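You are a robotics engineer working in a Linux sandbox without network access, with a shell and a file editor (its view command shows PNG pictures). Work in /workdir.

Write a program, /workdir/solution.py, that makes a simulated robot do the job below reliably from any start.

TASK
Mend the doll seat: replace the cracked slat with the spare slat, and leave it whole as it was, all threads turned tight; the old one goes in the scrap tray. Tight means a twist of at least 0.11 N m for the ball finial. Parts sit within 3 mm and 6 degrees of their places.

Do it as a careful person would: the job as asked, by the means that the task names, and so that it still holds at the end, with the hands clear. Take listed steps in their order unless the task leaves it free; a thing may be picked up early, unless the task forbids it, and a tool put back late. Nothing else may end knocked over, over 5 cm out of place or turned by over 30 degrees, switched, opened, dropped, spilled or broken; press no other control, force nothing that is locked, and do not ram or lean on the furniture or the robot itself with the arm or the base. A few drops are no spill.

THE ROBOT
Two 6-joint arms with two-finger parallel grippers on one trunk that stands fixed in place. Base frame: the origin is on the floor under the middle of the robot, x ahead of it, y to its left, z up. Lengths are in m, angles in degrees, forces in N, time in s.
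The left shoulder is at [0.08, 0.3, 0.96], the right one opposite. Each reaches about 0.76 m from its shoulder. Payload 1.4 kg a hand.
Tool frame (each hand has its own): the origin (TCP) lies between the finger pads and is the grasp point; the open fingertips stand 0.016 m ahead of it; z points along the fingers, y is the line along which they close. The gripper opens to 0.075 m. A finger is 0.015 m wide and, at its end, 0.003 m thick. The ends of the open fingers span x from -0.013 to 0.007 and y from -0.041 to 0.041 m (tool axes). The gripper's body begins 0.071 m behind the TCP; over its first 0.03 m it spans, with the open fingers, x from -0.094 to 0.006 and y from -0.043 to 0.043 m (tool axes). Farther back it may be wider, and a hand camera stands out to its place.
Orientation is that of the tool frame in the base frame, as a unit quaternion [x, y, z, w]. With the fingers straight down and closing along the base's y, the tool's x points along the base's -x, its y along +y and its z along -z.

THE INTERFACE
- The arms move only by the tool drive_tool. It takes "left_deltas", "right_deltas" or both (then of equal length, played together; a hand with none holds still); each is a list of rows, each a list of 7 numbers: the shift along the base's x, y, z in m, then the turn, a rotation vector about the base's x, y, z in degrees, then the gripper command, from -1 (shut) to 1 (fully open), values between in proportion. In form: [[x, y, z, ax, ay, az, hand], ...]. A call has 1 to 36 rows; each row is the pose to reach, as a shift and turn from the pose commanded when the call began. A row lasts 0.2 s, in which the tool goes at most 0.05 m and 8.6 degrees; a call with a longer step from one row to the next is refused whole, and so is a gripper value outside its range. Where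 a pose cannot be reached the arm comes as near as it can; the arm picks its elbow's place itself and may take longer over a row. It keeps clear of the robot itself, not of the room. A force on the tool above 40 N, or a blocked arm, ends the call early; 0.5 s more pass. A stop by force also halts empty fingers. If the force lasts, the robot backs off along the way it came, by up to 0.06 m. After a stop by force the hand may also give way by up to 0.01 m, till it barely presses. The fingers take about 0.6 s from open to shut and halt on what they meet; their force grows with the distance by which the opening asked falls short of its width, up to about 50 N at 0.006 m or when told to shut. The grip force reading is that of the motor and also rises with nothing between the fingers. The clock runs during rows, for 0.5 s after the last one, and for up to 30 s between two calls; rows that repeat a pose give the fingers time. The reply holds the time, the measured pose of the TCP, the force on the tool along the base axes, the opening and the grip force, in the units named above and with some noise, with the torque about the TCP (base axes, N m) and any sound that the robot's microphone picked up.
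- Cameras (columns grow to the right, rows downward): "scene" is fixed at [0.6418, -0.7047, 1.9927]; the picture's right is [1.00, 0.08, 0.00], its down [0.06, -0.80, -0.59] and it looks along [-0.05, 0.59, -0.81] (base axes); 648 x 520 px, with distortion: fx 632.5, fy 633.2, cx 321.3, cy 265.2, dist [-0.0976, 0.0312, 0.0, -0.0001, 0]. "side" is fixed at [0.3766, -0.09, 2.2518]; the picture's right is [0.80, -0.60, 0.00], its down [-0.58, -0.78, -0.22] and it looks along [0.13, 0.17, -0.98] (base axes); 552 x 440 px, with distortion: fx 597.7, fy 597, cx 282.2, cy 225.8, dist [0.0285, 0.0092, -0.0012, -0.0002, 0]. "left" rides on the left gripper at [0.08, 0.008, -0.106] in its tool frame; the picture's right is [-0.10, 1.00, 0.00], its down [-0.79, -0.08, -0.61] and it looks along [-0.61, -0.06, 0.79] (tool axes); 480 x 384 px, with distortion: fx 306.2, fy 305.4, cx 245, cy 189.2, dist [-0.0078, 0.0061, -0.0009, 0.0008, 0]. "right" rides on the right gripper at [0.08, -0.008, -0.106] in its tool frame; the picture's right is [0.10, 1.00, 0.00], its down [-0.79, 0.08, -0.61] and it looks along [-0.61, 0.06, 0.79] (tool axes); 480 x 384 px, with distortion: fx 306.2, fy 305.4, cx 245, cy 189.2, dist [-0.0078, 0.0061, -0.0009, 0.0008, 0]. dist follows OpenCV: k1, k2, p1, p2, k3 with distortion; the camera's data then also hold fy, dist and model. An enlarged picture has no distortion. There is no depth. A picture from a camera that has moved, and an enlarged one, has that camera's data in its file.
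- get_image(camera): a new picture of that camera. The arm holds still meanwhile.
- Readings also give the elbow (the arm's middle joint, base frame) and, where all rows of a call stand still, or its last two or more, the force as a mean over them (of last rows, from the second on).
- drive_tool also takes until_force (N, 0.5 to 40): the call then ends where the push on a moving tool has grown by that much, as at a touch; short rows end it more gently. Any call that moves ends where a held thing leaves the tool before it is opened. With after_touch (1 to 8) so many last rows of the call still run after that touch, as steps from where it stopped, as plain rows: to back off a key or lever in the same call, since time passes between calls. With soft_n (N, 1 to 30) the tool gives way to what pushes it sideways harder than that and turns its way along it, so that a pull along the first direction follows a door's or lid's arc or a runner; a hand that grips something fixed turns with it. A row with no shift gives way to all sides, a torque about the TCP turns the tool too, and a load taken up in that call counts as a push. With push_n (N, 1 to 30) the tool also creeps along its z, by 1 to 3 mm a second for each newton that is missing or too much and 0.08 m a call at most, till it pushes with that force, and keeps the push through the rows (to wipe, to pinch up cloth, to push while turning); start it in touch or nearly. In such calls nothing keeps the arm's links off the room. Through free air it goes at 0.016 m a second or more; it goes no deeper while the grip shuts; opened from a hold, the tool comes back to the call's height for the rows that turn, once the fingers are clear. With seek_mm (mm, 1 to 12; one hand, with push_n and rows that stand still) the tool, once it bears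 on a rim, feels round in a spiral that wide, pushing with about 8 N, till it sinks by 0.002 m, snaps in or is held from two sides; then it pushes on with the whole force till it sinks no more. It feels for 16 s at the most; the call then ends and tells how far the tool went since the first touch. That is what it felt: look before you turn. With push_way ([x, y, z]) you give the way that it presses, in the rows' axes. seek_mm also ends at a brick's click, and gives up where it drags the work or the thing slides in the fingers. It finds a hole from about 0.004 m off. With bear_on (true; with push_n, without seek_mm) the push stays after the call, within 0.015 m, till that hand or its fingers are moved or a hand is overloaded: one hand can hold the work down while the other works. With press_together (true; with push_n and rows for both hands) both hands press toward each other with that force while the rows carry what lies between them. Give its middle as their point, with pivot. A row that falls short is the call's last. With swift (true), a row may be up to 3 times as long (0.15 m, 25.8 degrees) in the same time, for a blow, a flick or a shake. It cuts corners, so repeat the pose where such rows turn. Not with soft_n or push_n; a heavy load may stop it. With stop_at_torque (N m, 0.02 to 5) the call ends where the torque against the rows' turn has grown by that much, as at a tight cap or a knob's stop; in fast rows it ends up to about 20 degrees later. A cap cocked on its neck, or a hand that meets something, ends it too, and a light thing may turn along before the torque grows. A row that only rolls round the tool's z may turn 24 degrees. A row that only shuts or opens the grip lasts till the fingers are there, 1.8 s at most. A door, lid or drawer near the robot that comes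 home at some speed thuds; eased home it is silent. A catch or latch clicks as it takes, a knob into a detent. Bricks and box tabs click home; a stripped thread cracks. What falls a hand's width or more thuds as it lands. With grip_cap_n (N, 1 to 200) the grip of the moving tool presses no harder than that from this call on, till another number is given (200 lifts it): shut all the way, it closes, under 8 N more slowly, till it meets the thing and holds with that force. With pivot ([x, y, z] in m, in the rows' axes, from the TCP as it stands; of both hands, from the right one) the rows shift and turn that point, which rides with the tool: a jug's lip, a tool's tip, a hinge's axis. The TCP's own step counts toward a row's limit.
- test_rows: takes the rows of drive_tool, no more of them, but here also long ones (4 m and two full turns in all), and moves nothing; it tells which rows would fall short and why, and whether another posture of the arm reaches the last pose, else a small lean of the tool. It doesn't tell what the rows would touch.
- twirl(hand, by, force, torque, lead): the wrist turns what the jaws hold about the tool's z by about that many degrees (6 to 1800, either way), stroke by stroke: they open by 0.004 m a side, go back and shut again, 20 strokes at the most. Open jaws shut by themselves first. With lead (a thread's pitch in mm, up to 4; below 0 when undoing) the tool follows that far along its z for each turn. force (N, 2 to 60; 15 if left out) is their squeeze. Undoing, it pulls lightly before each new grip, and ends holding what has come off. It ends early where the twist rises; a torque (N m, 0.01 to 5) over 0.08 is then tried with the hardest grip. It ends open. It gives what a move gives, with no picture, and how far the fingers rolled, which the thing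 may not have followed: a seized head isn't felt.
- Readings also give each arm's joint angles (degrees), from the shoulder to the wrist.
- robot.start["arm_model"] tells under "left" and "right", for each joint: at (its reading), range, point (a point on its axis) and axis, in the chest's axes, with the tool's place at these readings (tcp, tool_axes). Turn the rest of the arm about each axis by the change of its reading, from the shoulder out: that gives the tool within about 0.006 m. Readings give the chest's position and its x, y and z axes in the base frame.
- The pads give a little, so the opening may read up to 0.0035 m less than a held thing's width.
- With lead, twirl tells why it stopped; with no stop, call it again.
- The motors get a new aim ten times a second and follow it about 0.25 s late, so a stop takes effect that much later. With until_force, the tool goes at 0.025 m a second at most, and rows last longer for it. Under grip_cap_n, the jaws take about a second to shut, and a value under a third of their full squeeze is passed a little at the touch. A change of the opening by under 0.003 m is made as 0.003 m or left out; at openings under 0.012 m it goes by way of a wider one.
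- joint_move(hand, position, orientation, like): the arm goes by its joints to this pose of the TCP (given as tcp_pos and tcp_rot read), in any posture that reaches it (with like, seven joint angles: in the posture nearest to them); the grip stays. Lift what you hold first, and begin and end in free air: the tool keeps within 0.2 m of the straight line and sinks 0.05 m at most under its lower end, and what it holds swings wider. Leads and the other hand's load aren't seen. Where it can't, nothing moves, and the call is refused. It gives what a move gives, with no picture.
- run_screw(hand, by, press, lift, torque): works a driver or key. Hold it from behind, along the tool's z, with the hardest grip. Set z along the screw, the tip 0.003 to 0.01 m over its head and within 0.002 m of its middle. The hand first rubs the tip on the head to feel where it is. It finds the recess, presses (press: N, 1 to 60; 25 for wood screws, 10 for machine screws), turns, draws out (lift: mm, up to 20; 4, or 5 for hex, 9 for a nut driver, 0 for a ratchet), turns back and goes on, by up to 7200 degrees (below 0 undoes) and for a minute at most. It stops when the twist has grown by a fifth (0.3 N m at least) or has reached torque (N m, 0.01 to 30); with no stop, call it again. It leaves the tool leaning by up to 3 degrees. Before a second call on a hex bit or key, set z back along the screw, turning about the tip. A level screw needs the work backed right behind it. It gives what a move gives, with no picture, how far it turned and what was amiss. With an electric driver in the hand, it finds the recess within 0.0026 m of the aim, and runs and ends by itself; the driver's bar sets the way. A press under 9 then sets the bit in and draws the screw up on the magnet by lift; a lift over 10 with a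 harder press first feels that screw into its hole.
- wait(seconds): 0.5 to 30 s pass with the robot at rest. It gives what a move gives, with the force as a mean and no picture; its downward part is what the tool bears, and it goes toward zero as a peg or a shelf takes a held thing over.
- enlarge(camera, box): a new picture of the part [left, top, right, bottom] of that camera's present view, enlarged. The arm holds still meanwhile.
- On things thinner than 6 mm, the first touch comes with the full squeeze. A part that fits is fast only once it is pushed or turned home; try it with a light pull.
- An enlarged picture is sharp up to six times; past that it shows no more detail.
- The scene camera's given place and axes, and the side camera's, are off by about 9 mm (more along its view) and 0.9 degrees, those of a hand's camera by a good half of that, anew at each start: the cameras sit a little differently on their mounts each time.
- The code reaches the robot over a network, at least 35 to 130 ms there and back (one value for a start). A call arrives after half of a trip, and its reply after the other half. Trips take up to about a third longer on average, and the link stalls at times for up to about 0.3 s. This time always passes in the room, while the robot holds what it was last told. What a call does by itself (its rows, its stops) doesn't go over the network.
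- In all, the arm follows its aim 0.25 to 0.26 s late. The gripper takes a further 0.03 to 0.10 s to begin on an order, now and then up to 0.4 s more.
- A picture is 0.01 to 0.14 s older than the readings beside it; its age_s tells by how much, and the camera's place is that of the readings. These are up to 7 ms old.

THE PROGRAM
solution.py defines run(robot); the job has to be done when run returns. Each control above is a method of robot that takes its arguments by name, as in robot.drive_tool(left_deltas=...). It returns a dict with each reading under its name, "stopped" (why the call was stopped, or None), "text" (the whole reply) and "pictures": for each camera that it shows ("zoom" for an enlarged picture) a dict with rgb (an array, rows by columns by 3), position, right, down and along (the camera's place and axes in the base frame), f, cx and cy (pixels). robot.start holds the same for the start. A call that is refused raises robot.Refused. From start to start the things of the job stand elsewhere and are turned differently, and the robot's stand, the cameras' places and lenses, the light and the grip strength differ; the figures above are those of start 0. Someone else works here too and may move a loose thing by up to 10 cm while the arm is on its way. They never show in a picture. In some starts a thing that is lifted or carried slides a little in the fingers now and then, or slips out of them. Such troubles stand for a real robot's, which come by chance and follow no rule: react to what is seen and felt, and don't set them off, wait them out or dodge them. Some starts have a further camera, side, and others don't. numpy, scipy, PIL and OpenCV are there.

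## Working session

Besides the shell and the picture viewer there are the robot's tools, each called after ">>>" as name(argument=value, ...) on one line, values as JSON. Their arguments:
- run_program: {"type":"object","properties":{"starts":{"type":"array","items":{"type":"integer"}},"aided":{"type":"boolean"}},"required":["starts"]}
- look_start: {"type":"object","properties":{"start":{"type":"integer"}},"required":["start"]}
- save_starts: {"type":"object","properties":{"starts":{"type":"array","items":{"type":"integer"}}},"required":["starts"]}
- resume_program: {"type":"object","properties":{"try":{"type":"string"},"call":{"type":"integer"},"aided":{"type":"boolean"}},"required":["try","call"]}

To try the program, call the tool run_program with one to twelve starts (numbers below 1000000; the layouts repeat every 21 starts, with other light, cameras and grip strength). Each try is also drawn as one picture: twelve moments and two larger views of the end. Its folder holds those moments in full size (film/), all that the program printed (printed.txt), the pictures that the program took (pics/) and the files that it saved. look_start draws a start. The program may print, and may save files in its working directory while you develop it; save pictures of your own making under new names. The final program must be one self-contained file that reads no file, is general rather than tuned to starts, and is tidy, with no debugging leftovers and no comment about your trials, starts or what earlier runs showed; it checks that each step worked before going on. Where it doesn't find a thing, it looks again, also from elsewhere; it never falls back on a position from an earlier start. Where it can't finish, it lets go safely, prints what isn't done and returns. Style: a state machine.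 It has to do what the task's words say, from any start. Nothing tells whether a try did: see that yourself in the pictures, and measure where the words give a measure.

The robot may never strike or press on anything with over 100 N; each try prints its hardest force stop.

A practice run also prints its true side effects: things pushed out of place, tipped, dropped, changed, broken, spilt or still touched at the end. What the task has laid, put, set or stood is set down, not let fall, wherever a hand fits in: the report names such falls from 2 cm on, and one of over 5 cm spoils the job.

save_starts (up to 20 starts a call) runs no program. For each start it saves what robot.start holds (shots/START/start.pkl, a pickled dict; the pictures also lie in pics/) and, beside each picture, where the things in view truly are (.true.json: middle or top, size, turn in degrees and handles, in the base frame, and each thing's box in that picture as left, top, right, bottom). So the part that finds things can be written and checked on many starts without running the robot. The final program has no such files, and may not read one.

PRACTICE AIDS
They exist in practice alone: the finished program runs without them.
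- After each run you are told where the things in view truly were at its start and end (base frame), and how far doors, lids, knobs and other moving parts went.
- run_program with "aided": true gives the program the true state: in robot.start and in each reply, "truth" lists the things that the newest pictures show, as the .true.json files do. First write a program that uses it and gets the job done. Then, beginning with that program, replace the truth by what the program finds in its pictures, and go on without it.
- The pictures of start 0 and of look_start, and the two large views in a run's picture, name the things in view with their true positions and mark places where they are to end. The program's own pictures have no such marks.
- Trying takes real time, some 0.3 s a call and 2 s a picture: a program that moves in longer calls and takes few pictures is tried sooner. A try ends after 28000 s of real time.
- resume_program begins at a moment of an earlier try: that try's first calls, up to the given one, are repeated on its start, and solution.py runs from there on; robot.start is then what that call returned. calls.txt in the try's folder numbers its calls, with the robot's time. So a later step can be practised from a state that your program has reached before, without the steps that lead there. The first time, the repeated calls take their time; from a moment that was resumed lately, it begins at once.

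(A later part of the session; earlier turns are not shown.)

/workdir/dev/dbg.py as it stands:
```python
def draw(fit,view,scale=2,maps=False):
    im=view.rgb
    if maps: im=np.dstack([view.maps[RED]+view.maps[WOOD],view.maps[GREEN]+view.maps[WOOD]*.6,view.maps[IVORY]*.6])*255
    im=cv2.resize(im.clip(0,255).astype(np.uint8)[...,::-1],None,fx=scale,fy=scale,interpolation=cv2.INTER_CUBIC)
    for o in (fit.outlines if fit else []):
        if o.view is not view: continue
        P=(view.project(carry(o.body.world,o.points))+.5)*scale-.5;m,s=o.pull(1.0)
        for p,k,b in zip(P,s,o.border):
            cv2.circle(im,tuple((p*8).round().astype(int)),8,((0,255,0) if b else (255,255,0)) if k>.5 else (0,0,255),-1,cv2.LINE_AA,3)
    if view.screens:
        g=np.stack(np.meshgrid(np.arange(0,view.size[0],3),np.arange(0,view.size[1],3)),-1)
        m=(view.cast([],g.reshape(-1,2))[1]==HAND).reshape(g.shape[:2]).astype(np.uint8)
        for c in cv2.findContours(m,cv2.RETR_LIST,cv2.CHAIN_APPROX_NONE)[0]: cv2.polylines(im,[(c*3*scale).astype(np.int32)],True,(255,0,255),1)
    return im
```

```bash
cd /workdir/dev; wc -l p*.py dims.py dbg.py xdev.py; cat mk.sh; cat p1_geom.py p2_shapes.py dims.py
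```

```text
   92 p1_geom.py
   75 p2_shapes.py
  313 p3_vision.py
  378 p4_arm.py
  255 p5_scene.py
  517 p6_work.py
  161 p7_job.py
   15 plot.py
   34 dims.py
   14 dbg.py
   88 xdev.py
 1942 total
#!/bin/bash
# ./mk.sh files... ; CP=run:start:call embeds a checkpoint
cd /workdir/dev; cat p1_geom.py p2_shapes.py dims.py p3_vision.py p4_arm.py p5_scene.py p6_work.py p7_job.py dbg.py xdev.py "$@" > ../solution.py
if [ -n "$CP" ]; then IFS=: read r s n <<<"$CP"; echo "CP_N=$n;CP='$(base64 -w0 ../runs/${r}_start$s/cp_$n.pkl)'" >> ../solution.py; else echo "CP=None" >> ../solution.py; fi
python3 -m py_compile ../solution.py
from collections import namedtuple
from functools import partial

import cv2
import numpy as np
from scipy.ndimage import median_filter
from scipy.optimize import least_squares
from scipy.spatial import ConvexHull
from scipy.spatial.transform import Rotation

MM = 1e-3
DEG = np.pi / 180
TABLE = 0.72


# ---------------------------------------------------------------- poses (4 x 4 matrices)

def rotation(vector):
    angle = np.linalg.norm(vector)
    if angle < 1e-12:
        return np.eye(3)
    x, y, z = np.asarray(vector) / angle
    k = np.array([[0, -z, y], [z, 0, -x], [-y, x, 0]])
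    return np.eye(3) + np.sin(angle) * k + (1 - np.cos(angle)) * k @ k


def rotation_vector(matrix):
    return Rotation.from_matrix(matrix).as_rotvec()


def pose(position=(0, 0, 0), matrix=None):
    result = np.eye(4)
    result[:3, 3] = position
    if matrix is not None:
        result[:3, :3] = matrix
    return result


def shift(x=0.0, y=0.0, z=0.0):
    return pose((x, y, z))


def turn(x=0.0, y=0.0, z=0.0):
    """A pure turn by this rotation vector, in degrees."""
    return pose(matrix=rotation(np.array([x, y, z]) * DEG))


def raised(frame, height):
    return shift(z=height) @ frame


def inverse(frame):
    return pose(-frame[:3, 3] @ frame[:3, :3], frame[:3, :3].T)


def carry(frame, points):
    return np.asarray(points, float) @ frame[:3, :3].T + frame[:3, 3]


def gap(frame, goal):
    """Shift and turn (outer axes) that lead from frame to goal."""
    return np.r_[goal[:3, 3] - frame[:3, 3], rotation_vector(goal[:3, :3] @ frame[:3, :3].T)]


def moved(frame, step):
    return pose(frame[:3, 3] + step[:3], rotation(step[3:]) @ frame[:3, :3])


def heading(frame):
    return np.arctan2(frame[1, 0], frame[0, 0]) / DEG


def tilt(frame):
    return np.arccos(np.clip(frame[2, 2], -1, 1)) / DEG


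def wrap(degrees, period=360):
    return (degrees + period / 2) % period - period / 2


def on_table(x, y, yaw=0.0):
    return shift(x, y, TABLE) @ turn(z=yaw)


def fingers_down(yaw=0.0, pitch=0.0):
    """Tool axes: fingers down, camera looking along yaw, fingers swung that way by pitch."""
    return turn(z=yaw) @ turn(y=180 - pitch)


def spread(x, y, z, about_x, about_y, about_z):
    """Standard deviations of a pose, from mm and degrees."""
    return np.array([x * MM, y * MM, z * MM, about_x * DEG, about_y * DEG, about_z * DEG])


# ---------------------------------------------------------------- shapes (sizes in mm)

UNKNOWN, GREEN, WOOD, IVORY, STEEL, RED, HAND = range(7)


class Solid:
    """A convex piece of one material."""

    def __init__(self, points, material):
        self.material = material
        points = np.asarray(points, float) * MM
        hull = ConvexHull(points)
        self.points = points[hull.vertices]
        first = np.unique(hull.equations.round(6), axis=0, return_index=True)[1]
        self.planes = hull.equations[first]
        self.centre = (points.min(0) + points.max(0)) / 2
        self.radius = np.linalg.norm(points - self.centre, axis=1).max()
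        normal = hull.equations[:, :3]
        edges = []
        for face, others in enumerate(hull.neighbors):
            for corner, other in enumerate(others):
                if other > face and normal[face] @ normal[other] < 0.99999:
                    ends = np.delete(hull.simplices[face], corner)
                    edges.append([points[ends[0]], points[ends[1]], normal[face], normal[other]])
        self.edges = np.array(edges)
        along = [np.linspace(a, b, int(np.linalg.norm(b - a) / 0.008) + 2)[1:-1] for a, b in self.edges[:, :2]]
        self.rim = np.concatenate([self.points] + along)

    def distance(self, points):
        """At least how far outside each point lies; below zero inside."""
        return (points @ self.planes[:, :3].T + self.planes[:, 3]).max(-1)

    def hit(self, origin, rays):
        """Distance along each unit ray (inf where it misses) and the normal there."""
        reach = np.full(len(rays), np.inf)
        normals = np.zeros((len(rays), 3))
        to_centre = self.centre - origin
        near = np.nonzero(to_centre @ to_centre - (rays @ to_centre) ** 2 < self.radius ** 2)[0]
        if len(near):
            slope = rays[near] @ self.planes[:, :3].T
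            slope[np.abs(slope) < 1e-12] = 1e-12
            cross = -(self.planes[:, :3] @ origin + self.planes[:, 3]) / slope
            entries = np.where(slope < 0, cross, -np.inf)
            entry = entries.max(1)
            inside = (entry > 0) & (entry < np.where(slope > 0, cross, np.inf).min(1))
            reach[near[inside]] = entry[inside]
            normals[near[inside]] = self.planes[entries.argmax(1)[inside], :3]
        return reach, normals


def block(xs, ys, zs, material, bevel=0.0):
    """A box; bevel is cut off all its edges."""
    points = []
    for full in range(3):
        ranges = [sorted(ends) for ends in (xs, ys, zs)]
        ranges = [(a, b) if i == full else (a + bevel, b - bevel) for i, (a, b) in enumerate(ranges)]
        points += [(x, y, z) for x in ranges[0] for y in ranges[1] for z in ranges[2]]
    return Solid(np.unique(points, axis=0), material)


def plate(outline, half_thickness, material):
    """A convex outline in x and z, drawn out along y."""
    return Solid([(x, y, z) for x, z in outline for y in (-half_thickness, half_thickness)], material)


def turned(profile, material, x=0.0, y=0.0, sides=24):
    """A convex profile of (radius, z) spun about the upright through x, y."""
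    angles = np.arange(sides) * 2 * np.pi / sides
    grow = 2 / (1 + np.cos(np.pi / sides))
    return Solid([(x + grow * r * np.cos(a), y + grow * r * np.sin(a), z) for r, z in profile for a in angles],
                 material)

#DIMS
D=dict(sx=82,sy0=-131,sy1=13,sz0=52,sz1=64,sb=1.0,px0=66,px1=80,py=10.9,pz=166,pb=0.0,lx=58.1,ly=4.6,stud=2.5,
 rx=84,ry=11,rz=14,rc=2,cx=41.5,cy=4,cz=33,
 tx=65.5,tx0=57.7,ty=4,tz=34,a0=24.4,a1=29.5,b0=8.7,b1=8.7,sy=4,
 br=11.9,bz=19.1,cr=7.9,cz1=4.4,nr=6,
 stx=110,sty=140,stz=9,rlx=72,rl0=4.6,rl1=12.5,rlz=21,pitch=60)
def shapes(D):
    g=type('o',(),D)
    frame=[block((-g.sx,g.sx),(g.sy0,g.sy1),(g.sz0,g.sz1),WOOD,g.sb)]
    for s in(-1,1):
        frame+=[block((s*g.px0,s*g.px1),(-g.py,g.py),(g.sz1-2,g.pz),GREEN,g.pb),block((s*g.lx,s*g.px1),(-g.py,g.py),(0,g.sz0+2),GREEN,g.pb),
          turned([(g.stud,g.pz-1),(g.stud,189)],STEEL,s*72,0,12)]
        frame+=[block((s*g.lx,s*g.px0),(t*g.ly,t*g.py),(g.sz1-2,g.pz),GREEN) for t in(-1,1)]
    rail=[Solid([(s*x,t*y,z) for s in(-1,1) for t in(-1,1) for x,y in((g.rx,g.ry-g.rc),(g.rx-g.rc,g.ry)) for z in(0,g.rz)],GREEN),
      plate([(x*g.cx,g.rz+(g.cz-g.rz)*(1-x*x)) for x in np.linspace(-1,1,13)],g.cy,GREEN)]
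    slat=[block((s*g.tx0,s*g.tx),(-g.ty,g.ty),(0,g.tz),GREEN) for s in(-1,1)]
    xs=np.linspace(-1,1,7)
        slat.append(plate([(x*g.tx0,lo+(hi-lo)*(1-x*x)) for x in(a,b) for lo,hi in((g.a0,g.a1),(g.b0,g.b1))],g.sy,GREEN))
    fin=[turned([(g.br*1.004*np.sin(a),g.bz-g.br*1.004*np.cos(a)) for a in np.linspace(.3,np.pi-.1,12)],IVORY),
      turned([(g.cr,0),(g.cr,g.cz1),(g.nr,g.cz1+1.5)],IVORY),turned([(g.nr,g.cz1),(g.nr,10)],IVORY)]
    stand=[block((-g.stx,g.stx),(-g.sty,g.sty),(0,g.stz),WOOD)]
    for k in(-1.5,-.5,.5,1.5):
        stand+=[block((-g.rlx,g.rlx),(k*g.pitch+s*g.rl0,k*g.pitch+s*g.rl1),(g.stz-1,g.rlz),WOOD) for s in(-1,1)]
    return dict(frame=frame,rail=rail,slat=slat,fin=fin,stand=stand)
def finger(s):
    lv=lambda z,x0,t:[(x,s*y,z) for x in(x0,7) for y in(-0.3,t)]
    L=[lv(16.5,-6,3.5),lv(-8,-25,8),lv(-36,-49,15.5),lv(-48,-68,19),lv(-55,-95,21)+lv(-72,-95,25)]
    return [Solid(a+b,HAND) for a,b in zip(L,L[1:])]
FINGERS={s:finger(s) for s in(-1,1)}
PALM=[block((-94,9),(-45,45),(-110,-64),HAND)]
WRIST=[block((9,70),(-20,20),(-130,-112),HAND),block((70,106),(-27,27),(-136,-97),HAND),turned([(32,-110),(32,-135)],HAND,-44,0,8),turned([(62,-135),(62,-215)],HAND,-44,0,8)]
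TRUNK=[block((-100,140),(-450,450),(840,920),HAND)]
TRAY=[block((-100,100),(-75,75),(0,4),RED)]+[block((s*97,s*100),(-75,75),(0,35),RED) for s in(-1,1)]+[block((-100,100),(s*72,s*75),(0,35),RED) for s in(-1,1)]
_S=shapes(D);FRAME,RAIL,SLAT,FINIAL,STAND=[_S[k] for k in('frame','rail','slat','fin','stand')]
```

```bash
cd /workdir/dev; cat p3_vision.py
```

```text
# ---------------------------------------------------------------- pictures and pose fitting

class Body:
    """A frame, with or without a shape, whose pose in its parent is known up to sigma."""

    def __init__(self, local, shape=(), parent=None, sigma=None):
        self.shape = shape
        self.place(local, parent, sigma)

    def place(self, local, parent=None, sigma=None):
        self.local, self.expected, self.parent, self.sigma = local, local, parent, sigma

    @property
    def world(self):
        return self.local if self.parent is None else self.parent.world @ self.local

    def lineage(self):
        return [self] + (self.parent.lineage() if self.parent else [])


def clearance(movers, obstacles, least=0.04):
    """The narrowest gap between two sets of bodies, if it is under least."""
    for mover in movers:
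        for obstacle in obstacles:
            there = inverse(obstacle.world) @ mover.world
            back = inverse(there)
            for one in mover.shape:
                centre = carry(there, one.centre)
                for other in obstacle.shape:
                    if other.distance(centre) < one.radius + least:
                        least = min(least, other.distance(carry(there, one.rim)).min(),
                                    one.distance(carry(back, other.rim)).min())
    return least


def ramp(values, low, high):
    return np.clip((values - low) / (high - low), 0, 1)


def chroma(rgb):
    logs = np.log(rgb + 8)
    return np.stack([logs[..., 1] - logs[..., 0], logs[..., 1] - logs[..., 2]], -1)


class View:
    """One picture without its distortion, its material maps and the camera that took it."""

    def __init__(self, picture, camera, neutral=None, screens=()):
        self.camera, self.screens = camera, list(screens)
        self.focal = np.array([picture["f"], picture.get("fy", picture["f"])])
        self.middle = np.array([picture["cx"], picture["cy"]]) - 0.5
        self.rgb = np.asarray(picture["rgb"], np.float32)
        self.size = np.array(self.rgb.shape[1::-1])
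        if "dist" in picture:
            matrix = np.diag([*self.focal, 1.0])
            matrix[:2, 2] = self.middle
            maps = cv2.initUndistortRectifyMap(matrix, np.array(picture["dist"], float), None, matrix,
                                               tuple(self.size), cv2.CV_32FC1)
            self.rgb = cv2.remap(self.rgb, *maps, cv2.INTER_CUBIC, borderMode=cv2.BORDER_REPLICATE).clip(0, 255)
        smooth = cv2.GaussianBlur(self.rgb, (0, 0), 0.9)
        colour = chroma(smooth)
        self.neutral = self.table_colour(smooth, colour) if neutral is None else neutral
        cool, yellow = np.moveaxis(colour - self.neutral, -1, 0)
        green, lit = cool + 0.55 * yellow, ramp(smooth[..., 1], 10, 20)
        self.maps = {GREEN: ramp(green, 0.10, 0.15) * ramp(yellow, 0.04, 0.11) * ramp(smooth[..., 0], 245, 230) * lit,
                     RED: ramp(green, -0.2, -0.32) * lit}
        plain = 1 - np.maximum(self.maps[GREEN], self.maps[RED])
        self.maps[WOOD] = plain * ramp(yellow, 0.07, 0.13) * ramp(green, -0.13, -0.07) * lit
        self.maps[IVORY] = plain * np.maximum(ramp(yellow, 0.33, 0.26), ramp(green, 0.05, 0.02)) * lit
        self.maps[STEEL] = plain

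    @staticmethod
    def table_colour(rgb, colour):
        """The commonest chroma among the fairly bright, greyish pixels."""
        grey = (rgb.max(2) < 245) & (rgb[..., 1] > 0.6 * np.percentile(rgb[..., 1], 70))
        grey &= (np.abs(colour[..., 0] + 0.07) < 0.13) & (np.abs(colour[..., 1] - 0.08) < 0.16)
        if grey.sum() < 100:
            return np.array([-0.07, 0.08])
        samples = colour[grey][::5]
        mode = np.median(samples, 0)
        for _ in range(5):
            weights = np.exp(-((samples - mode) ** 2).sum(1) / (2 * 0.025 ** 2)) + 1e-9
            mode = weights @ samples / weights.sum()
        return mode

    def project(self, points):
        local = carry(inverse(self.camera.world), points)
        return local[..., :2] / np.maximum(local[..., 2:], 1e-3) * self.focal + self.middle

    def rays(self, pixels):
        local = np.c_[(np.atleast_2d(pixels) - self.middle) / self.focal, np.ones(len(np.atleast_2d(pixels)))]
        return local / np.linalg.norm(local, axis=1, keepdims=True) @ self.camera.world[:3, :3].T

    def contains(self, pixels, border=0):
        return ((pixels >= border) & (pixels <= self.size - 1 - border)).all(-1)

    def box(self, point, zoom):
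        """The part of the picture round this point that is to be enlarged."""
        half = self.size / 2 / zoom
        middle = np.clip(self.project(point), half, self.size - half)
        return [*(middle - half), *(middle + half)]

    def cast(self, bodies, pixels):
        """Distance, material and normal of what these pixels should show."""
        rays = self.rays(pixels)
        reach, material, normal = np.full(len(rays), np.inf), np.zeros(len(rays), int), np.zeros((len(rays), 3))
        for body in list(bodies) + self.screens:
            frame = body.world
            origin, local = carry(inverse(frame), self.camera.world[:3, 3]), rays @ frame[:3, :3]
            for solid in body.shape:
                distance, face = solid.hit(origin, local)
                nearer = distance < reach
                reach[nearer], material[nearer] = distance[nearer], solid.material
                normal[nearer] = face[nearer] @ frame[:3, :3].T
        return reach, material, normal


def read_image(image, pixels):
    return cv2.remap(image, pixels.astype(np.float32), None, cv2.INTER_LINEAR, borderMode=cv2.BORDER_REPLICATE)


class Outline:
    """Points on those edges of one body that a view should show, and where it does show them."""

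    SPACING = 5.0
    STEP = 0.5

    def __init__(self, view, body, bodies, creases):
        self.view, self.body = view, body
        frame, eye = body.world, view.camera.world[:3, 3]
        edges = np.concatenate([solid.edges for solid in body.shape])
        sight = carry(inverse(frame), eye) - edges[:, 0]
        facing = np.einsum("ij,ikj->ik", sight, edges[:, 2:]) > 0
        sharp = np.einsum("ij,ij->i", edges[:, 2], edges[:, 3]) < 0.6
        depth = carry(inverse(view.camera.world) @ frame, edges[:, :2])[..., 2]
        edges = edges[((facing.sum(1) == 1) | (facing.all(1) & sharp)) & (depth.min(1) > 0.02)]
        ends = view.project(carry(frame, edges[:, :2]))
        lengths = np.linalg.norm(ends[:, 1] - ends[:, 0], axis=1) + 1e-9
        walked = np.cumsum(lengths)
        marks = np.arange(self.SPACING / 2, lengths.sum(), self.SPACING)
        index = np.searchsorted(walked, marks)
        part = 1 - (walked[index] - marks) / lengths[index]
        points = edges[index, 0] + part[:, None] * (edges[index, 1] - edges[index, 0])
        pixels = view.project(carry(frame, points))
        keep = view.contains(pixels, 4)
        index, points, pixels = index[keep], points[keep], pixels[keep]
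        self.count = 0
        if not len(points):
            return
        along = (ends[index, 1] - ends[index, 0]) / lengths[index, None]
        across = along[:, ::-1] * [-1, 1]
        sides = np.concatenate([pixels + k * across for k in (-0.2, 0.2, -2.0, 2.0, -4.0, 4.0)])
        reach, material, normal = view.cast(bodies, sides)
        reach, material, normal = reach.reshape(6, -1), material.reshape(6, -1), normal.reshape(6, -1, 3)
        distance = np.linalg.norm(carry(frame, points) - eye, axis=1)
        keep = (np.abs(reach[:2].min(0) - distance) < 1.5 * MM + 2 * distance / view.focal[0])
        keep &= (material != HAND).all(0) & (material[2] == material[0]) & (material[3] == material[1])
        border = material[0] != material[1]
        bend = np.einsum("ij,ij->i", normal[2], normal[3]) < 0.8
        even = np.einsum("kij,kij->ki", normal[:2], normal[2:4]).min(0) > 0.9
        keep &= border | (creases & bend & even)
        self.points, self.pixels, self.across = points[keep], pixels[keep], across[keep]
        self.materials, self.border, self.count = material[:2, keep], border[keep], int(keep.sum())

    def search(self, reach):
        """Score every place within reach pixels across each edge point."""
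        view, pad = self.view, int(2 / self.STEP)
        places = np.arange(-np.ceil(reach) - 2, np.ceil(reach) + 2 + self.STEP / 2, self.STEP)
        line = self.pixels[:, None] + places[:, None] * self.across[:, None]
        along = (self.across[:, ::-1] * [-1, 1])[:, None]

        def profile(image):
            return sum(read_image(image, line + k * along) for k in (-1.6, 0, 1.6)) / 3

        rgb = profile(view.rgb)
        change = (rgb[:, pad + 1:1 - pad] - rgb[:, pad - 1:-1 - pad]) + 0.5 * (
            rgb[:, pad + 2:2 - pad] - rgb[:, pad - 2:-2 - pad])
        level = (rgb[:, :-2 * pad] + rgb[:, 2 * pad:]).mean(2) / 2 + 15
        grey = change.mean(2, keepdims=True)
        contrast = np.sqrt(grey[..., 0] ** 2 + 2 * ((change - grey) ** 2).mean(2))
        left, right = contrast[:, :-2], contrast[:, 2:]
        centre = contrast[:, 1:-1]
        peak = (centre >= left) & (centre > right)
        nudge = np.where(peak, (left - right) / (2 * np.minimum(left + right - 2 * centre, -1e-6)), 0)
        self.places = places[pad + 1:-pad - 1] + nudge * self.STEP
        strength = centre / level[:, 1:-1]
        fit = np.ones_like(strength)
        maps = {material: profile(view.maps[material]) for material in set(self.materials.ravel()) - {UNKNOWN}}
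        for side, part in enumerate((slice(1, -2 * pad - 1), slice(2 * pad + 1, -1))):
            mine, other = self.materials[side], self.materials[1 - side]
            for material, shown in maps.items():
                fit[mine == material] *= 0.04 + 0.96 * shown[mine == material][:, part]
                if material in (GREEN, WOOD, RED):
                    rows = (mine == UNKNOWN) & (other == material)
                    fit[rows] *= 1 - 0.96 * shown[rows][:, part]
        self.scores = peak * fit * strength ** 2 / (strength ** 2 + 0.1 ** 2) * view.contains(line[:, pad + 1:-pad - 1], 1)

    def pull(self, blur):
        """How far each point is from the edge it most likely belongs to, and how sure that is."""
        now = ((self.view.project(carry(self.body.world, self.points)) - self.pixels) * self.across).sum(1)
        misses = self.places - now[:, None]
        weights = self.scores * np.exp(-0.5 * (misses / blur) ** 2)
        total = weights.sum(1)
        return (weights * misses).sum(1) / (total + 1e-9), total / (total + 0.15)

    def slopes(self, free):
        """Change of each point's place across its edge with each free pose."""
        camera = self.view.camera.world
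        world = carry(self.body.world, self.points)
        local = carry(inverse(camera), world)
        scaled = self.across * self.view.focal / local[:, 2:]
        push = np.c_[scaled, -(scaled * local[:, :2]).sum(1) / local[:, 2]] @ camera[:3, :3].T
        result = np.zeros((self.count, 6 * len(free)))
        for sign, chain in ((1, self.body.lineage()), (-1, self.view.camera.lineage())):
            for body in chain:
                if body in free:
                    frame, at = body.world, 6 * free.index(body)
                    result[:, at:at + 3] += sign * push @ frame[:3, :3]
                    result[:, at + 3:at + 6] += sign * np.cross(world - frame[:3, 3], push) @ frame[:3, :3]
        return result


class Fit:
    """Moves every body and camera that has a sigma until the modelled edges lie on the pictured ones."""

    def __init__(self, views, bodies, blur=8.0):
        self.views, self.bodies = views, bodies
        chains = [b for start in list(bodies) + [v.camera for v in views] for b in start.lineage()]
        self.free = [b for b in dict.fromkeys(chains) if b.sigma is not None]
        while blur > 1.0:
            self.round(blur)
            blur *= 0.55
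        self.round(0.8)

    def round(self, blur):
        outlines = [Outline(view, body, self.bodies, blur < 1.7) for view in self.views for body in self.bodies]
        self.outlines = [outline for outline in outlines if outline.count]
        for outline in self.outlines:
            outline.search(2.5 * blur + 1)
        for share in (1.0, 0.85, 0.7, 0.7):
            self.step(blur * share)

    def step(self, blur):
        trust = np.concatenate([body.sigma ** -2.0 for body in self.free])
        drift = np.concatenate([gap(np.eye(4), inverse(body.expected) @ body.local) for body in self.free])
        matrix, vector = np.diag(trust), -trust * drift
        for outline in self.outlines:
            miss, sure = outline.pull(blur)
            slopes = outline.slopes(self.free)
            weights = sure * np.where(outline.border, 1.0, 0.5) / (0.5 + blur) ** 2
            matrix += slopes.T @ (slopes * weights[:, None])
            vector += slopes.T @ (weights * miss)
        self.covariance = np.linalg.inv(matrix)
        for body, change in zip(self.free, (self.covariance @ vector).reshape(-1, 6)):
            body.local = body.local @ moved(np.eye(4), change)

    def support(self, *bodies):
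        """How many of these bodies' expected border points lie on an edge, and how many are expected."""
        found = [outline.pull(1.0)[1][outline.border] > 0.5 for outline in self.outlines if outline.body in bodies]
        found = np.concatenate(found) if found else np.zeros(0)
        return int(found.sum()), len(found)

    def score(self, bodies=None):
        """Edge points found, less those missed; creases count half."""
        return sum(((outline.pull(1.0)[1] - 0.4) * np.where(outline.border, 1.0, 0.5)).sum()
                   for outline in self.outlines if bodies is None or outline.body in bodies)


CELL = 0.008
AREA = np.stack(np.meshgrid(np.arange(-0.05, 1.05, CELL), np.arange(-0.6, 0.95, CELL), indexing="ij"), -1)


def marks(root, bodies):
    """Points spread through the coloured solids of a group, in its root's frame, by material and height."""
    found = {}
    for body in bodies:
        for solid in body.shape:
            if solid.material in (GREEN, WOOD, RED):
                ranges = zip(solid.points.min(0), solid.points.max(0))
                axes = [np.linspace(a, b, 2 * int((b - a) / 0.018 + 1) + 1)[1::2] for a, b in ranges]
                points = np.stack(np.meshgrid(*axes), -1).reshape(-1, 3)
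                frame = pose(root.world[:3, 3] * [0, 0, 1], root.world[:3, :3]) @ inverse(root.world) @ body.world
                for point in carry(frame, points[solid.distance(points) < 2 * MM]):
                    found.setdefault((solid.material, round(point[2] / 0.015) * 0.015), []).append(point[:2])
    return found


def guesses(view, root, bodies, others, count):
    """The likeliest poses of a group that keeps its height and its way up, judged by its colours alone."""
    pixels = np.stack(np.meshgrid(*[np.arange(0, size, 4) for size in view.size]), -1)
    known = view.cast(others, pixels.reshape(-1, 2))[1].reshape(pixels.shape[:2])
    coloured = np.maximum(view.maps[GREEN], view.maps[WOOD])
    pad, (rows, columns) = 24, AREA.shape[:2]
    turns = np.arange(0, 360, 10)
    scores = np.zeros((len(turns), rows, columns), np.float32)
    for (material, height), points in marks(root, bodies).items():
        hidden = cv2.dilate(np.isin(known, (material, HAND)).astype(np.float32), np.ones((3, 3)))
        hidden = cv2.resize(hidden, tuple(view.size))
        image = (1.6 * view.maps[material] + 0.4 * coloured * (material != RED) - 1) * (1 - hidden)
        at = view.project(np.dstack([AREA, np.full((rows, columns), height)]))
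        layer = np.pad(read_image(cv2.blur(image, (5, 5)), at) * view.contains(at), pad)
        for score, angle in zip(scores, turns):
            for i, j in np.round(np.array(points) @ turn(z=angle)[:2, :2].T / CELL).astype(int) + pad:
                score += layer[i:i + rows, j:j + columns]
    found = []
    for _ in range(count):
        k, i, j = np.unravel_index(scores.argmax(), scores.shape)
        frame = shift(*AREA[i, j], root.world[2, 3]) @ turn(z=turns[k]) @ pose(matrix=root.world[:3, :3])
        found.append((float(scores[k, i, j]), frame))
        scores[np.arange(k - 2, k + 3) % len(turns), max(i - 4, 0):i + 5, max(j - 4, 0):j + 5] = -np.inf
    return found
```

```bash
cd /workdir/dev; cat p4_arm.py
```

```text
# ---------------------------------------------------------------- the arms

JOINTS = [0, 1, 3, 4, 5, 6]
STIFFNESS = np.array([80.0, 80.0, 80.0, 10.0, 10.0, 10.0])
PLAY = np.array([0.2, 0.03, 0.08, 0.0, 0.13, 0.06]) * DEG
USUAL_LAG = np.array([[0.4, 1.25, 0.85, 1.15, 1.05, 1.0], [-0.35, -1.65, -1.3, -1.2, -1.0, -1.05]]) * DEG
FULL_OPENING = 0.075
FINGERTIP = np.array([0.0062, 0.0015, 0.0155])


class Trouble(Exception):
    """A step did not work out."""


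class Chain:
    """An arm's kinematics, from the model that the robot gives."""

    def __init__(self, start, side):
        model, chest = start["arm_model"][side], np.array(start["chest position"])
        self.zero = np.radians(model["at"])[JOINTS]
        self.limits = np.radians(model["range"])[JOINTS]
        self.points = np.array(model["point"])[JOINTS] + chest
        axes = np.array(model["axis"])[JOINTS]
        self.axes = axes / np.linalg.norm(axes, axis=1, keepdims=True)
        self.tip = pose(np.array(model["tcp"]) + chest,
                        Rotation.from_matrix(np.array(model["tool_axes"]).T).as_matrix())

    def forward(self, angles):
        """The tool's pose and its Jacobian."""
        frame, axes, points = np.eye(4), [], []
        for axis, point, angle in zip(self.axes, self.points, angles - self.zero):
            axes.append(frame[:3, :3] @ axis)
            points.append(carry(frame, point))
            spin = rotation(axis * angle)
            frame = frame @ pose(point - spin @ point, spin)
        frame = frame @ self.tip
        return frame, np.vstack([np.cross(axes, frame[:3, 3] - np.array(points)).T, np.transpose(axes)])

    def solve(self, goal, seed=None):
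        """Joint angles for a tool pose, or None."""
        if seed is None:
            seed = self.zero.copy()
            out = goal[:3, 3] - self.points[0]
            swing = np.arctan2(out[1], out[0])
            seed[0] = swing * self.axes[0, 2]
            seed[5] = wrap(heading(goal) + 180 - swing / DEG) * DEG * np.sign(self.axes[5, 2])
        angles = seed.copy()
        for _ in range(30):
            frame, jacobian = self.forward(angles)
            miss = gap(frame, goal)
            if np.linalg.norm(miss) < 1e-6:
                return angles
            step = np.linalg.solve(jacobian.T @ jacobian + 1e-6 * np.eye(6), jacobian.T @ miss)
            angles = angles + step * min(1, 0.4 / np.abs(step).max())
        return None

    def room(self, angles):
        """Degrees left to the nearest joint limit."""
        if angles is None:
            return -90.0
        return np.minimum(angles - self.limits[:, 0], self.limits[:, 1] - angles).min() / DEG


class Link:
    """The robot and its latest readings."""

    def __init__(self, robot):
        self.robot, self.readings = robot, robot.start

    def call(self, name, **arguments):
        reply = getattr(self.robot, name)(**arguments)
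        if "left_tcp_pos" in reply:
            self.readings = reply
        return reply

    def picture(self, camera, box=None):
        if box is None:
            return self.robot.get_image(camera=camera)["pictures"][camera]
        return self.robot.enlarge(camera=camera, box=[int(round(v)) for v in box])["pictures"]["zoom"]


class Arm:
    """Moves one hand by its true pose: allows for the joints' friction and for what its camera saw of their error."""

    def __init__(self, link, side):
        self.link, self.side = link, side
        self.chain = Chain(link.robot.start, side)
        self.error, self.offset, self.slack = np.zeros(6), np.zeros(3), np.zeros(6)
        tie = np.block([[np.eye(6), np.zeros((6, 3))], [-self.chain.forward(self.chain.zero)[1][:3], np.eye(3)]])
        self.likely_errors = tie * np.r_[np.array([1, 1, 1.5, 3, 2.5, 2.5]) * DEG, np.full(3, 6 * MM)]
        self.doubt = self.likely_errors @ self.likely_errors.T
        self.seen_at = self.motors()
        self.lag = USUAL_LAG.copy()
        self.aim = self.motors()
        self.grip = 1.0
        picture = link.robot.start["pictures"][side]
        self.mount = inverse(self.chain.forward(self.aim)[0]) @ camera_pose(picture)
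        self.neutral = None
        self.body = Body(self.tool)
        self.kick = np.full((2, 6), 1.3)

    def reading(self, name):
        return self.link.readings[f"{self.side}_{name}"]

    @property
    def opening(self):
        return self.reading("opening")

    def motors(self):
        """The motors' angles, refined by the finer reading of the tool's pose."""
        angles = np.radians(self.reading("joint angles"))[JOINTS]
        frame, jacobian = self.chain.forward(angles)
        read = pose(self.reading("tcp_pos"), Rotation.from_quat(self.reading("tcp_rot")).as_matrix())
        trust = np.repeat([1 / 1e-4, 1 / 6e-4], 3)
        system = np.vstack([jacobian * trust[:, None], np.eye(6) / 5e-4])
        return angles + np.linalg.lstsq(system, np.r_[gap(frame, read) * trust, np.zeros(6)], rcond=None)[0]

    def joints(self):
        return self.motors() + self.slack

    def forward(self, angles):
        """The tool's true pose and its Jacobian."""
        frame, jacobian = self.chain.forward(angles + self.error)
        return shift(*self.offset) @ frame, jacobian

    @property
    def tool(self):
        return self.forward(self.joints())[0]

    def jacobian(self, point):
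        """How each joint shifts and turns a thing at this point that goes with the hand."""
        frame, jacobian = self.forward(self.joints())
        jacobian[:3] += np.cross(jacobian[3:].T, point - frame[:3, 3]).T
        return jacobian

    def believe(self, tool, angles):
        """Take this as the tool's true pose at these angles, and share the surprise out among the arm's errors."""
        travel = min(1.0, np.abs(angles - self.seen_at).max() / (30 * DEG)) + 0.02
        self.doubt += travel * np.diag(np.r_[np.full(6, 0.25 * DEG), np.full(3, 2.5 * MM)] ** 2)
        self.seen_at = angles
        for _ in range(3):
            frame, jacobian = self.forward(angles)
            effect = np.c_[jacobian, np.eye(6, 3)]
            gain = self.doubt @ effect.T @ np.linalg.inv(effect @ self.doubt @ effect.T + 1e-9 * np.eye(6))
            change = gain @ gap(frame, tool)
            self.error, self.offset = self.error + change[:6], self.offset + change[6:]
        self.doubt -= gain @ effect @ self.doubt

    def uncertainty(self):
        """How far off the tool may be before a look."""
        return spread(4, 4, 4, 1, 1, 1) + np.repeat([0, np.sqrt(np.trace(self.doubt[3:6, 3:6]) / 3)], 3)

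    def angles_for(self, tool, seed=None):
        angles = self.chain.solve(shift(*-self.offset) @ tool, None if seed is None else seed + self.error)
        return None if angles is None else angles - self.error

    def room(self, tool):
        return self.chain.room(self.angles_for(tool))

    def at_ease(self, tool):
        """Whether the arm reaches this pose well inside its limits and with its elbow bent."""
        angles = self.angles_for(tool)
        return self.chain.room(angles) > 5 and angles[2] > 50 * DEG

    def send(self, aims, **options):
        """Play a list of motor aims, split into rows and calls that the robot accepts."""
        aims = [np.clip(aim, self.chain.limits[:, 0] + 0.2 * DEG, self.chain.limits[:, 1] - 0.2 * DEG) for aim in aims]
        rows, last = [], self.aim
        for aim in aims:
            step = gap(self.chain.forward(last)[0], self.chain.forward(aim)[0])
            count = int(max(np.linalg.norm(step[:3]) / 0.04, np.linalg.norm(step[3:]) / (7.8 * DEG))) + 1
            rows += [last + (aim - last) * (i + 1) / count for i in range(count)]
            last = aim
        while rows:
            batch, rows = rows[:36], rows[36:]
            begin = self.chain.forward(self.aim)[0]
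            steps = [gap(begin, self.chain.forward(aim)[0]) for aim in batch]
            deltas = [[*map(float, step[:3]), *map(float, step[3:] / DEG), float(self.grip)] for step in steps]
            reply = self.link.call("drive_tool", **{f"{self.side}_deltas": deltas}, **options)
            self.aim = batch[-1]
            stopped = reply["stopped"] or next((reply[key] for key in reply if "out of reach" in key), None)
            if stopped:
                self.anchor()
                return stopped
        return None

    def anchor(self):
        """Make the commanded pose a known one again."""
        self.aim = self.motors()
        frame = self.chain.forward(self.aim)[0]
        try:
            self.link.call("joint_move", hand=self.side, position=frame[:3, 3].tolist(),
                           orientation=Rotation.from_matrix(frame[:3, :3]).as_quat().tolist(),
                           like=list(self.reading("joint angles")))
        except self.link.robot.Refused:
            pass

    def follow(self, path, rest=1, **options):
        """Take the motors through these angles, each aimed ahead by its friction."""
        last, ahead = self.joints(), self.aim - self.joints()
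        way, run, aims = np.zeros(6), np.zeros(6), []
        mark = last.copy()
        for index, angles in enumerate(path):
            coming = path[min(index + 2, len(path) - 1)] - mark
            now = np.where(np.abs(coming) > 0.12 * DEG, np.sign(coming), way)
            run = np.where(now == way, run, 0) + np.abs(angles - last)
            way = now
            mark = np.where(way * (angles - mark) > 0, angles, mark)
            ahead = np.where(way > 0, self.lag[0] + PLAY, np.where(way < 0, self.lag[1] - PLAY, ahead))
            if not aims and np.abs(last + ahead - self.aim).max() > 0.5 * DEG:
                aims.append(0.2 * self.aim + 0.8 * (last + ahead))
            aims.append(np.where(way == 0, self.aim, angles + ahead))
            last = angles
        stopped = self.send(aims + aims[-1:] * rest, **options)
        self.slack = np.where(way == 0, self.slack, -way * PLAY)
        if not stopped:
            seen = self.aim - self.motors()
            for row, sign in enumerate((1, -1)):
                usable = (way == sign) & (run > 0.6 * DEG) & (np.abs(seen / USUAL_LAG[row] - 1) < 0.7)
                self.lag[row, usable] += 0.35 * (seen - self.lag[row])[usable]
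        return stopped

    def bear(self, path, press, ease):
        """Go on from the first of these angles through the others while pressing down; ease takes the press off again."""
        middle, half = self.lag.mean(0), (self.lag[0] - self.lag[1]) / 2
        aims = []
        for angles, motion in zip(path, np.gradient(path, axis=0)):
            load = -press * self.chain.forward(angles)[1][2] / STIFFNESS
            way = np.clip(motion / (0.05 * DEG) + np.clip(load / half, -1, 1), -1, 1)
            aims.append(angles + middle + way * half + load)
        stopped = self.send(aims + aims[-1:] + [path[-1] + middle] * ease)
        if stopped:
            raise Trouble(f"the {self.side} arm was stopped: {stopped}")

    def plan(self, goals, speed, angles=None, turn_speed=38.0):
        """Motor angles, one set for each row, along straight lines through these tool poses."""
        angles, path = self.joints() if angles is None else angles, []
        frame = self.forward(angles)[0]
        for goal in goals:
            step = gap(frame, goal)
            seconds = max(np.linalg.norm(step[:3]) / speed, np.linalg.norm(step[3:]) / DEG / turn_speed)
            count = max(1, int(np.ceil(seconds / 0.2)))
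            parts = list(np.arange(1, count + 1) / count)
            if count > 2 and goal is goals[-1]:
                parts.insert(-1, 1 - 0.3 / count)
            for part in parts:
                angles = self.angles_for(moved(frame, step * part), angles)
                if self.chain.room(angles) < -1.0:
                    raise Trouble(f"the {self.side} arm cannot reach {moved(frame, step * part)[:3, 3].round(3)}")
                path.append(angles)
            frame = goal
        return path

    def go(self, path, **options):
        stopped = self.follow(path, **options)
        if stopped:
            raise Trouble(f"the {self.side} arm was stopped: {stopped}")

    def move(self, *goals, speed=0.1, **options):
        self.go(self.plan(goals, speed), **options)

    def nudge(self, change):
        """Step the motors by a fraction of their friction's width, with pulses of one row."""
        goal, middle, half = self.motors() + change, self.lag.mean(0), (self.lag[0] - self.lag[1]) / 2
        for _ in range(6):
            before = self.motors()
            left = np.where(change != 0, goal - before, 0)
            active = np.abs(left) > 0.035 * DEG
            if not active.any():
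                break
            which = (left[active] < 0).astype(int), np.nonzero(active)[0]
            pulse = np.zeros(6)
            pulse[active] = (np.sign(left) * half)[active] * (self.kick[which] + 1.6 * np.sqrt(np.abs(left[active]) / DEG))
            self.send([np.where(active, before, goal) + middle + pulse, goal + middle])
            share = (self.motors() - before)[active] / left[active]
            self.kick[which] = np.clip(self.kick[which] + 0.2 * np.clip(0.8 - share, -1.5, 1), 0.5, 2.4)

    def sink(self, depth, push=np.zeros(6)):
        """Lower the tool by the shoulder alone, so that no other joint breaks loose but those that push it aside."""
        angles, half = self.motors(), (self.lag[0] - self.lag[1]) / 2
        change = -depth / self.chain.forward(angles)[1][2, 1]
        parts = np.array([0, 0] * bool(push.any()) + [0, 0.35, 0.7, 1, 1])
        aims = np.tile(angles + self.lag.mean(0) + push + half * np.clip(push / (0.2 * DEG), -1, 1), (len(parts), 1))
        aims[:, 1] = angles[1] + self.lag[int(change < 0), 1] + change * parts
        self.send(aims)

    def touch_down(self):
        """Lower the hand till it, or what it holds, rests on something."""
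        for _ in range(6):
            height = self.tool[2, 3]
            self.sink(7 * MM)
            note("sink", round((height - self.tool[2, 3]) * 1e3, 1))  # dev
            if height - self.tool[2, 3] < 3.5 * MM:
                return self.relax()
        raise Trouble(f"the {self.side} hand finds nothing to rest on")

    def relax(self):
        """Stop pressing on whatever the hand bears against."""
        self.send([self.motors() + self.lag.mean(0)] * 2)

    def permits(self, tools):
        """Whether the robot would let the hand go through these poses, with room for the joints' lag."""
        begin = self.chain.forward(self.aim)[0]
        solved = [self.angles_for(tool) for tool in tools]
        if min(map(self.chain.room, solved)) < 2:
            return False
        steps = [gap(begin, shift(-0.005, 0, -0.008) @ self.chain.forward(angles)[0]) for angles in solved]
        deltas = [[*map(float, step[:3]), *map(float, step[3:] / DEG), float(self.grip)] for step in steps]
        return "fall short" not in self.link.call("test_rows", **{f"{self.side}_deltas": deltas})["text"]

    def set_opening(self, width, **options):
        self.grip = float(np.clip(2 * width / FULL_OPENING - 1, -1, 1))
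        self.send([self.aim] * 2, **options)

    def close(self, force):
        self.grip = -1.0
        self.send([self.aim] * 3, grip_cap_n=float(force))
        return self.opening

    def shoot(self, box=None):
        return Shot(self, self.joints(), self.opening, self.link.picture(self.side, box))

    def calibrate(self, shots):
        """Find where the camera sits on the hand from the two open fingertips; tells whether both were clear."""
        views = [shot.view(Body(np.eye(4))) for shot in shots]
        brightest = np.max([view.rgb for view in views], axis=(0, 3))
        half, rays = np.mean([shot.opening for shot in shots]) / 2 + FINGERTIP[1], []
        for side in (-1, 1):
            tip = find_tip(brightest, views[0].project([FINGERTIP[0], side * half, FINGERTIP[2]]))
            if tip is None:
                return False
            rays.append(views[0].rays(tip)[0])
        reach = np.linalg.lstsq(np.c_[-rays[0], rays[1]], [0, 2 * half, 0], rcond=None)[0]
        place = FINGERTIP * [1, 0, 1] - (reach[0] * rays[0] + reach[1] * rays[1]) / 2
        if np.linalg.norm(place - self.mount[:3, 3]) > 0.02:
            return False
        self.mount[:3, 3], self.neutral = place, np.median([view.neutral for view in views], axis=0)
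        return True


class Shot(namedtuple("Shot", "arm angles opening picture")):
    """A picture from a hand's camera and how the arm stood."""

    def tool(self):
        return Body(self.arm.forward(self.angles)[0], sigma=self.arm.uncertainty())

    def view(self, tool):
        """The picture, hung on a body that stands for the tool."""
        screens = hand_pieces(tool, self.opening) + [Body(np.eye(4), TRUNK)]
        return View(self.picture, Body(self.arm.mount, parent=tool), self.arm.neutral, screens)


def hand_pieces(tool, opening):
    fingers = [Body(shift(y=side * opening / 2), FINGERS[side], tool) for side in (-1, 1)]
    return fingers + [Body(np.eye(4), PALM, tool)]


def camera_pose(picture):
    axes = np.c_[picture["right"], picture["down"], picture["along"]]
    return pose(picture["position"], Rotation.from_matrix(axes).as_matrix())


def find_tip(brightness, near, reach=36):
    """The top of the dark finger that enters a window of the picture from below."""
    u, v = np.round(near).astype(int) - reach
    window = cv2.resize(brightness[v:v + 2 * reach, u:u + 2 * reach], None, fx=4, fy=4, interpolation=cv2.INTER_CUBIC)
    dark, bright = np.percentile(window[-20:], 8), np.median(window[:60])
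    labels = cv2.connectedComponents((window < (dark + bright) / 2).astype(np.uint8))[1]
    counts = np.bincount(labels[-1])[1:]
    if bright < 1.5 * dark or not counts.any():
        return None
    rows, columns = np.nonzero(labels == counts.argmax() + 1)
    top = rows.min()
    if top < 8:
        return None
    return np.array([(columns[rows < top + 5].mean() + 0.5) / 4 - 0.5 + u, top / 4 - 0.5 + v])
```

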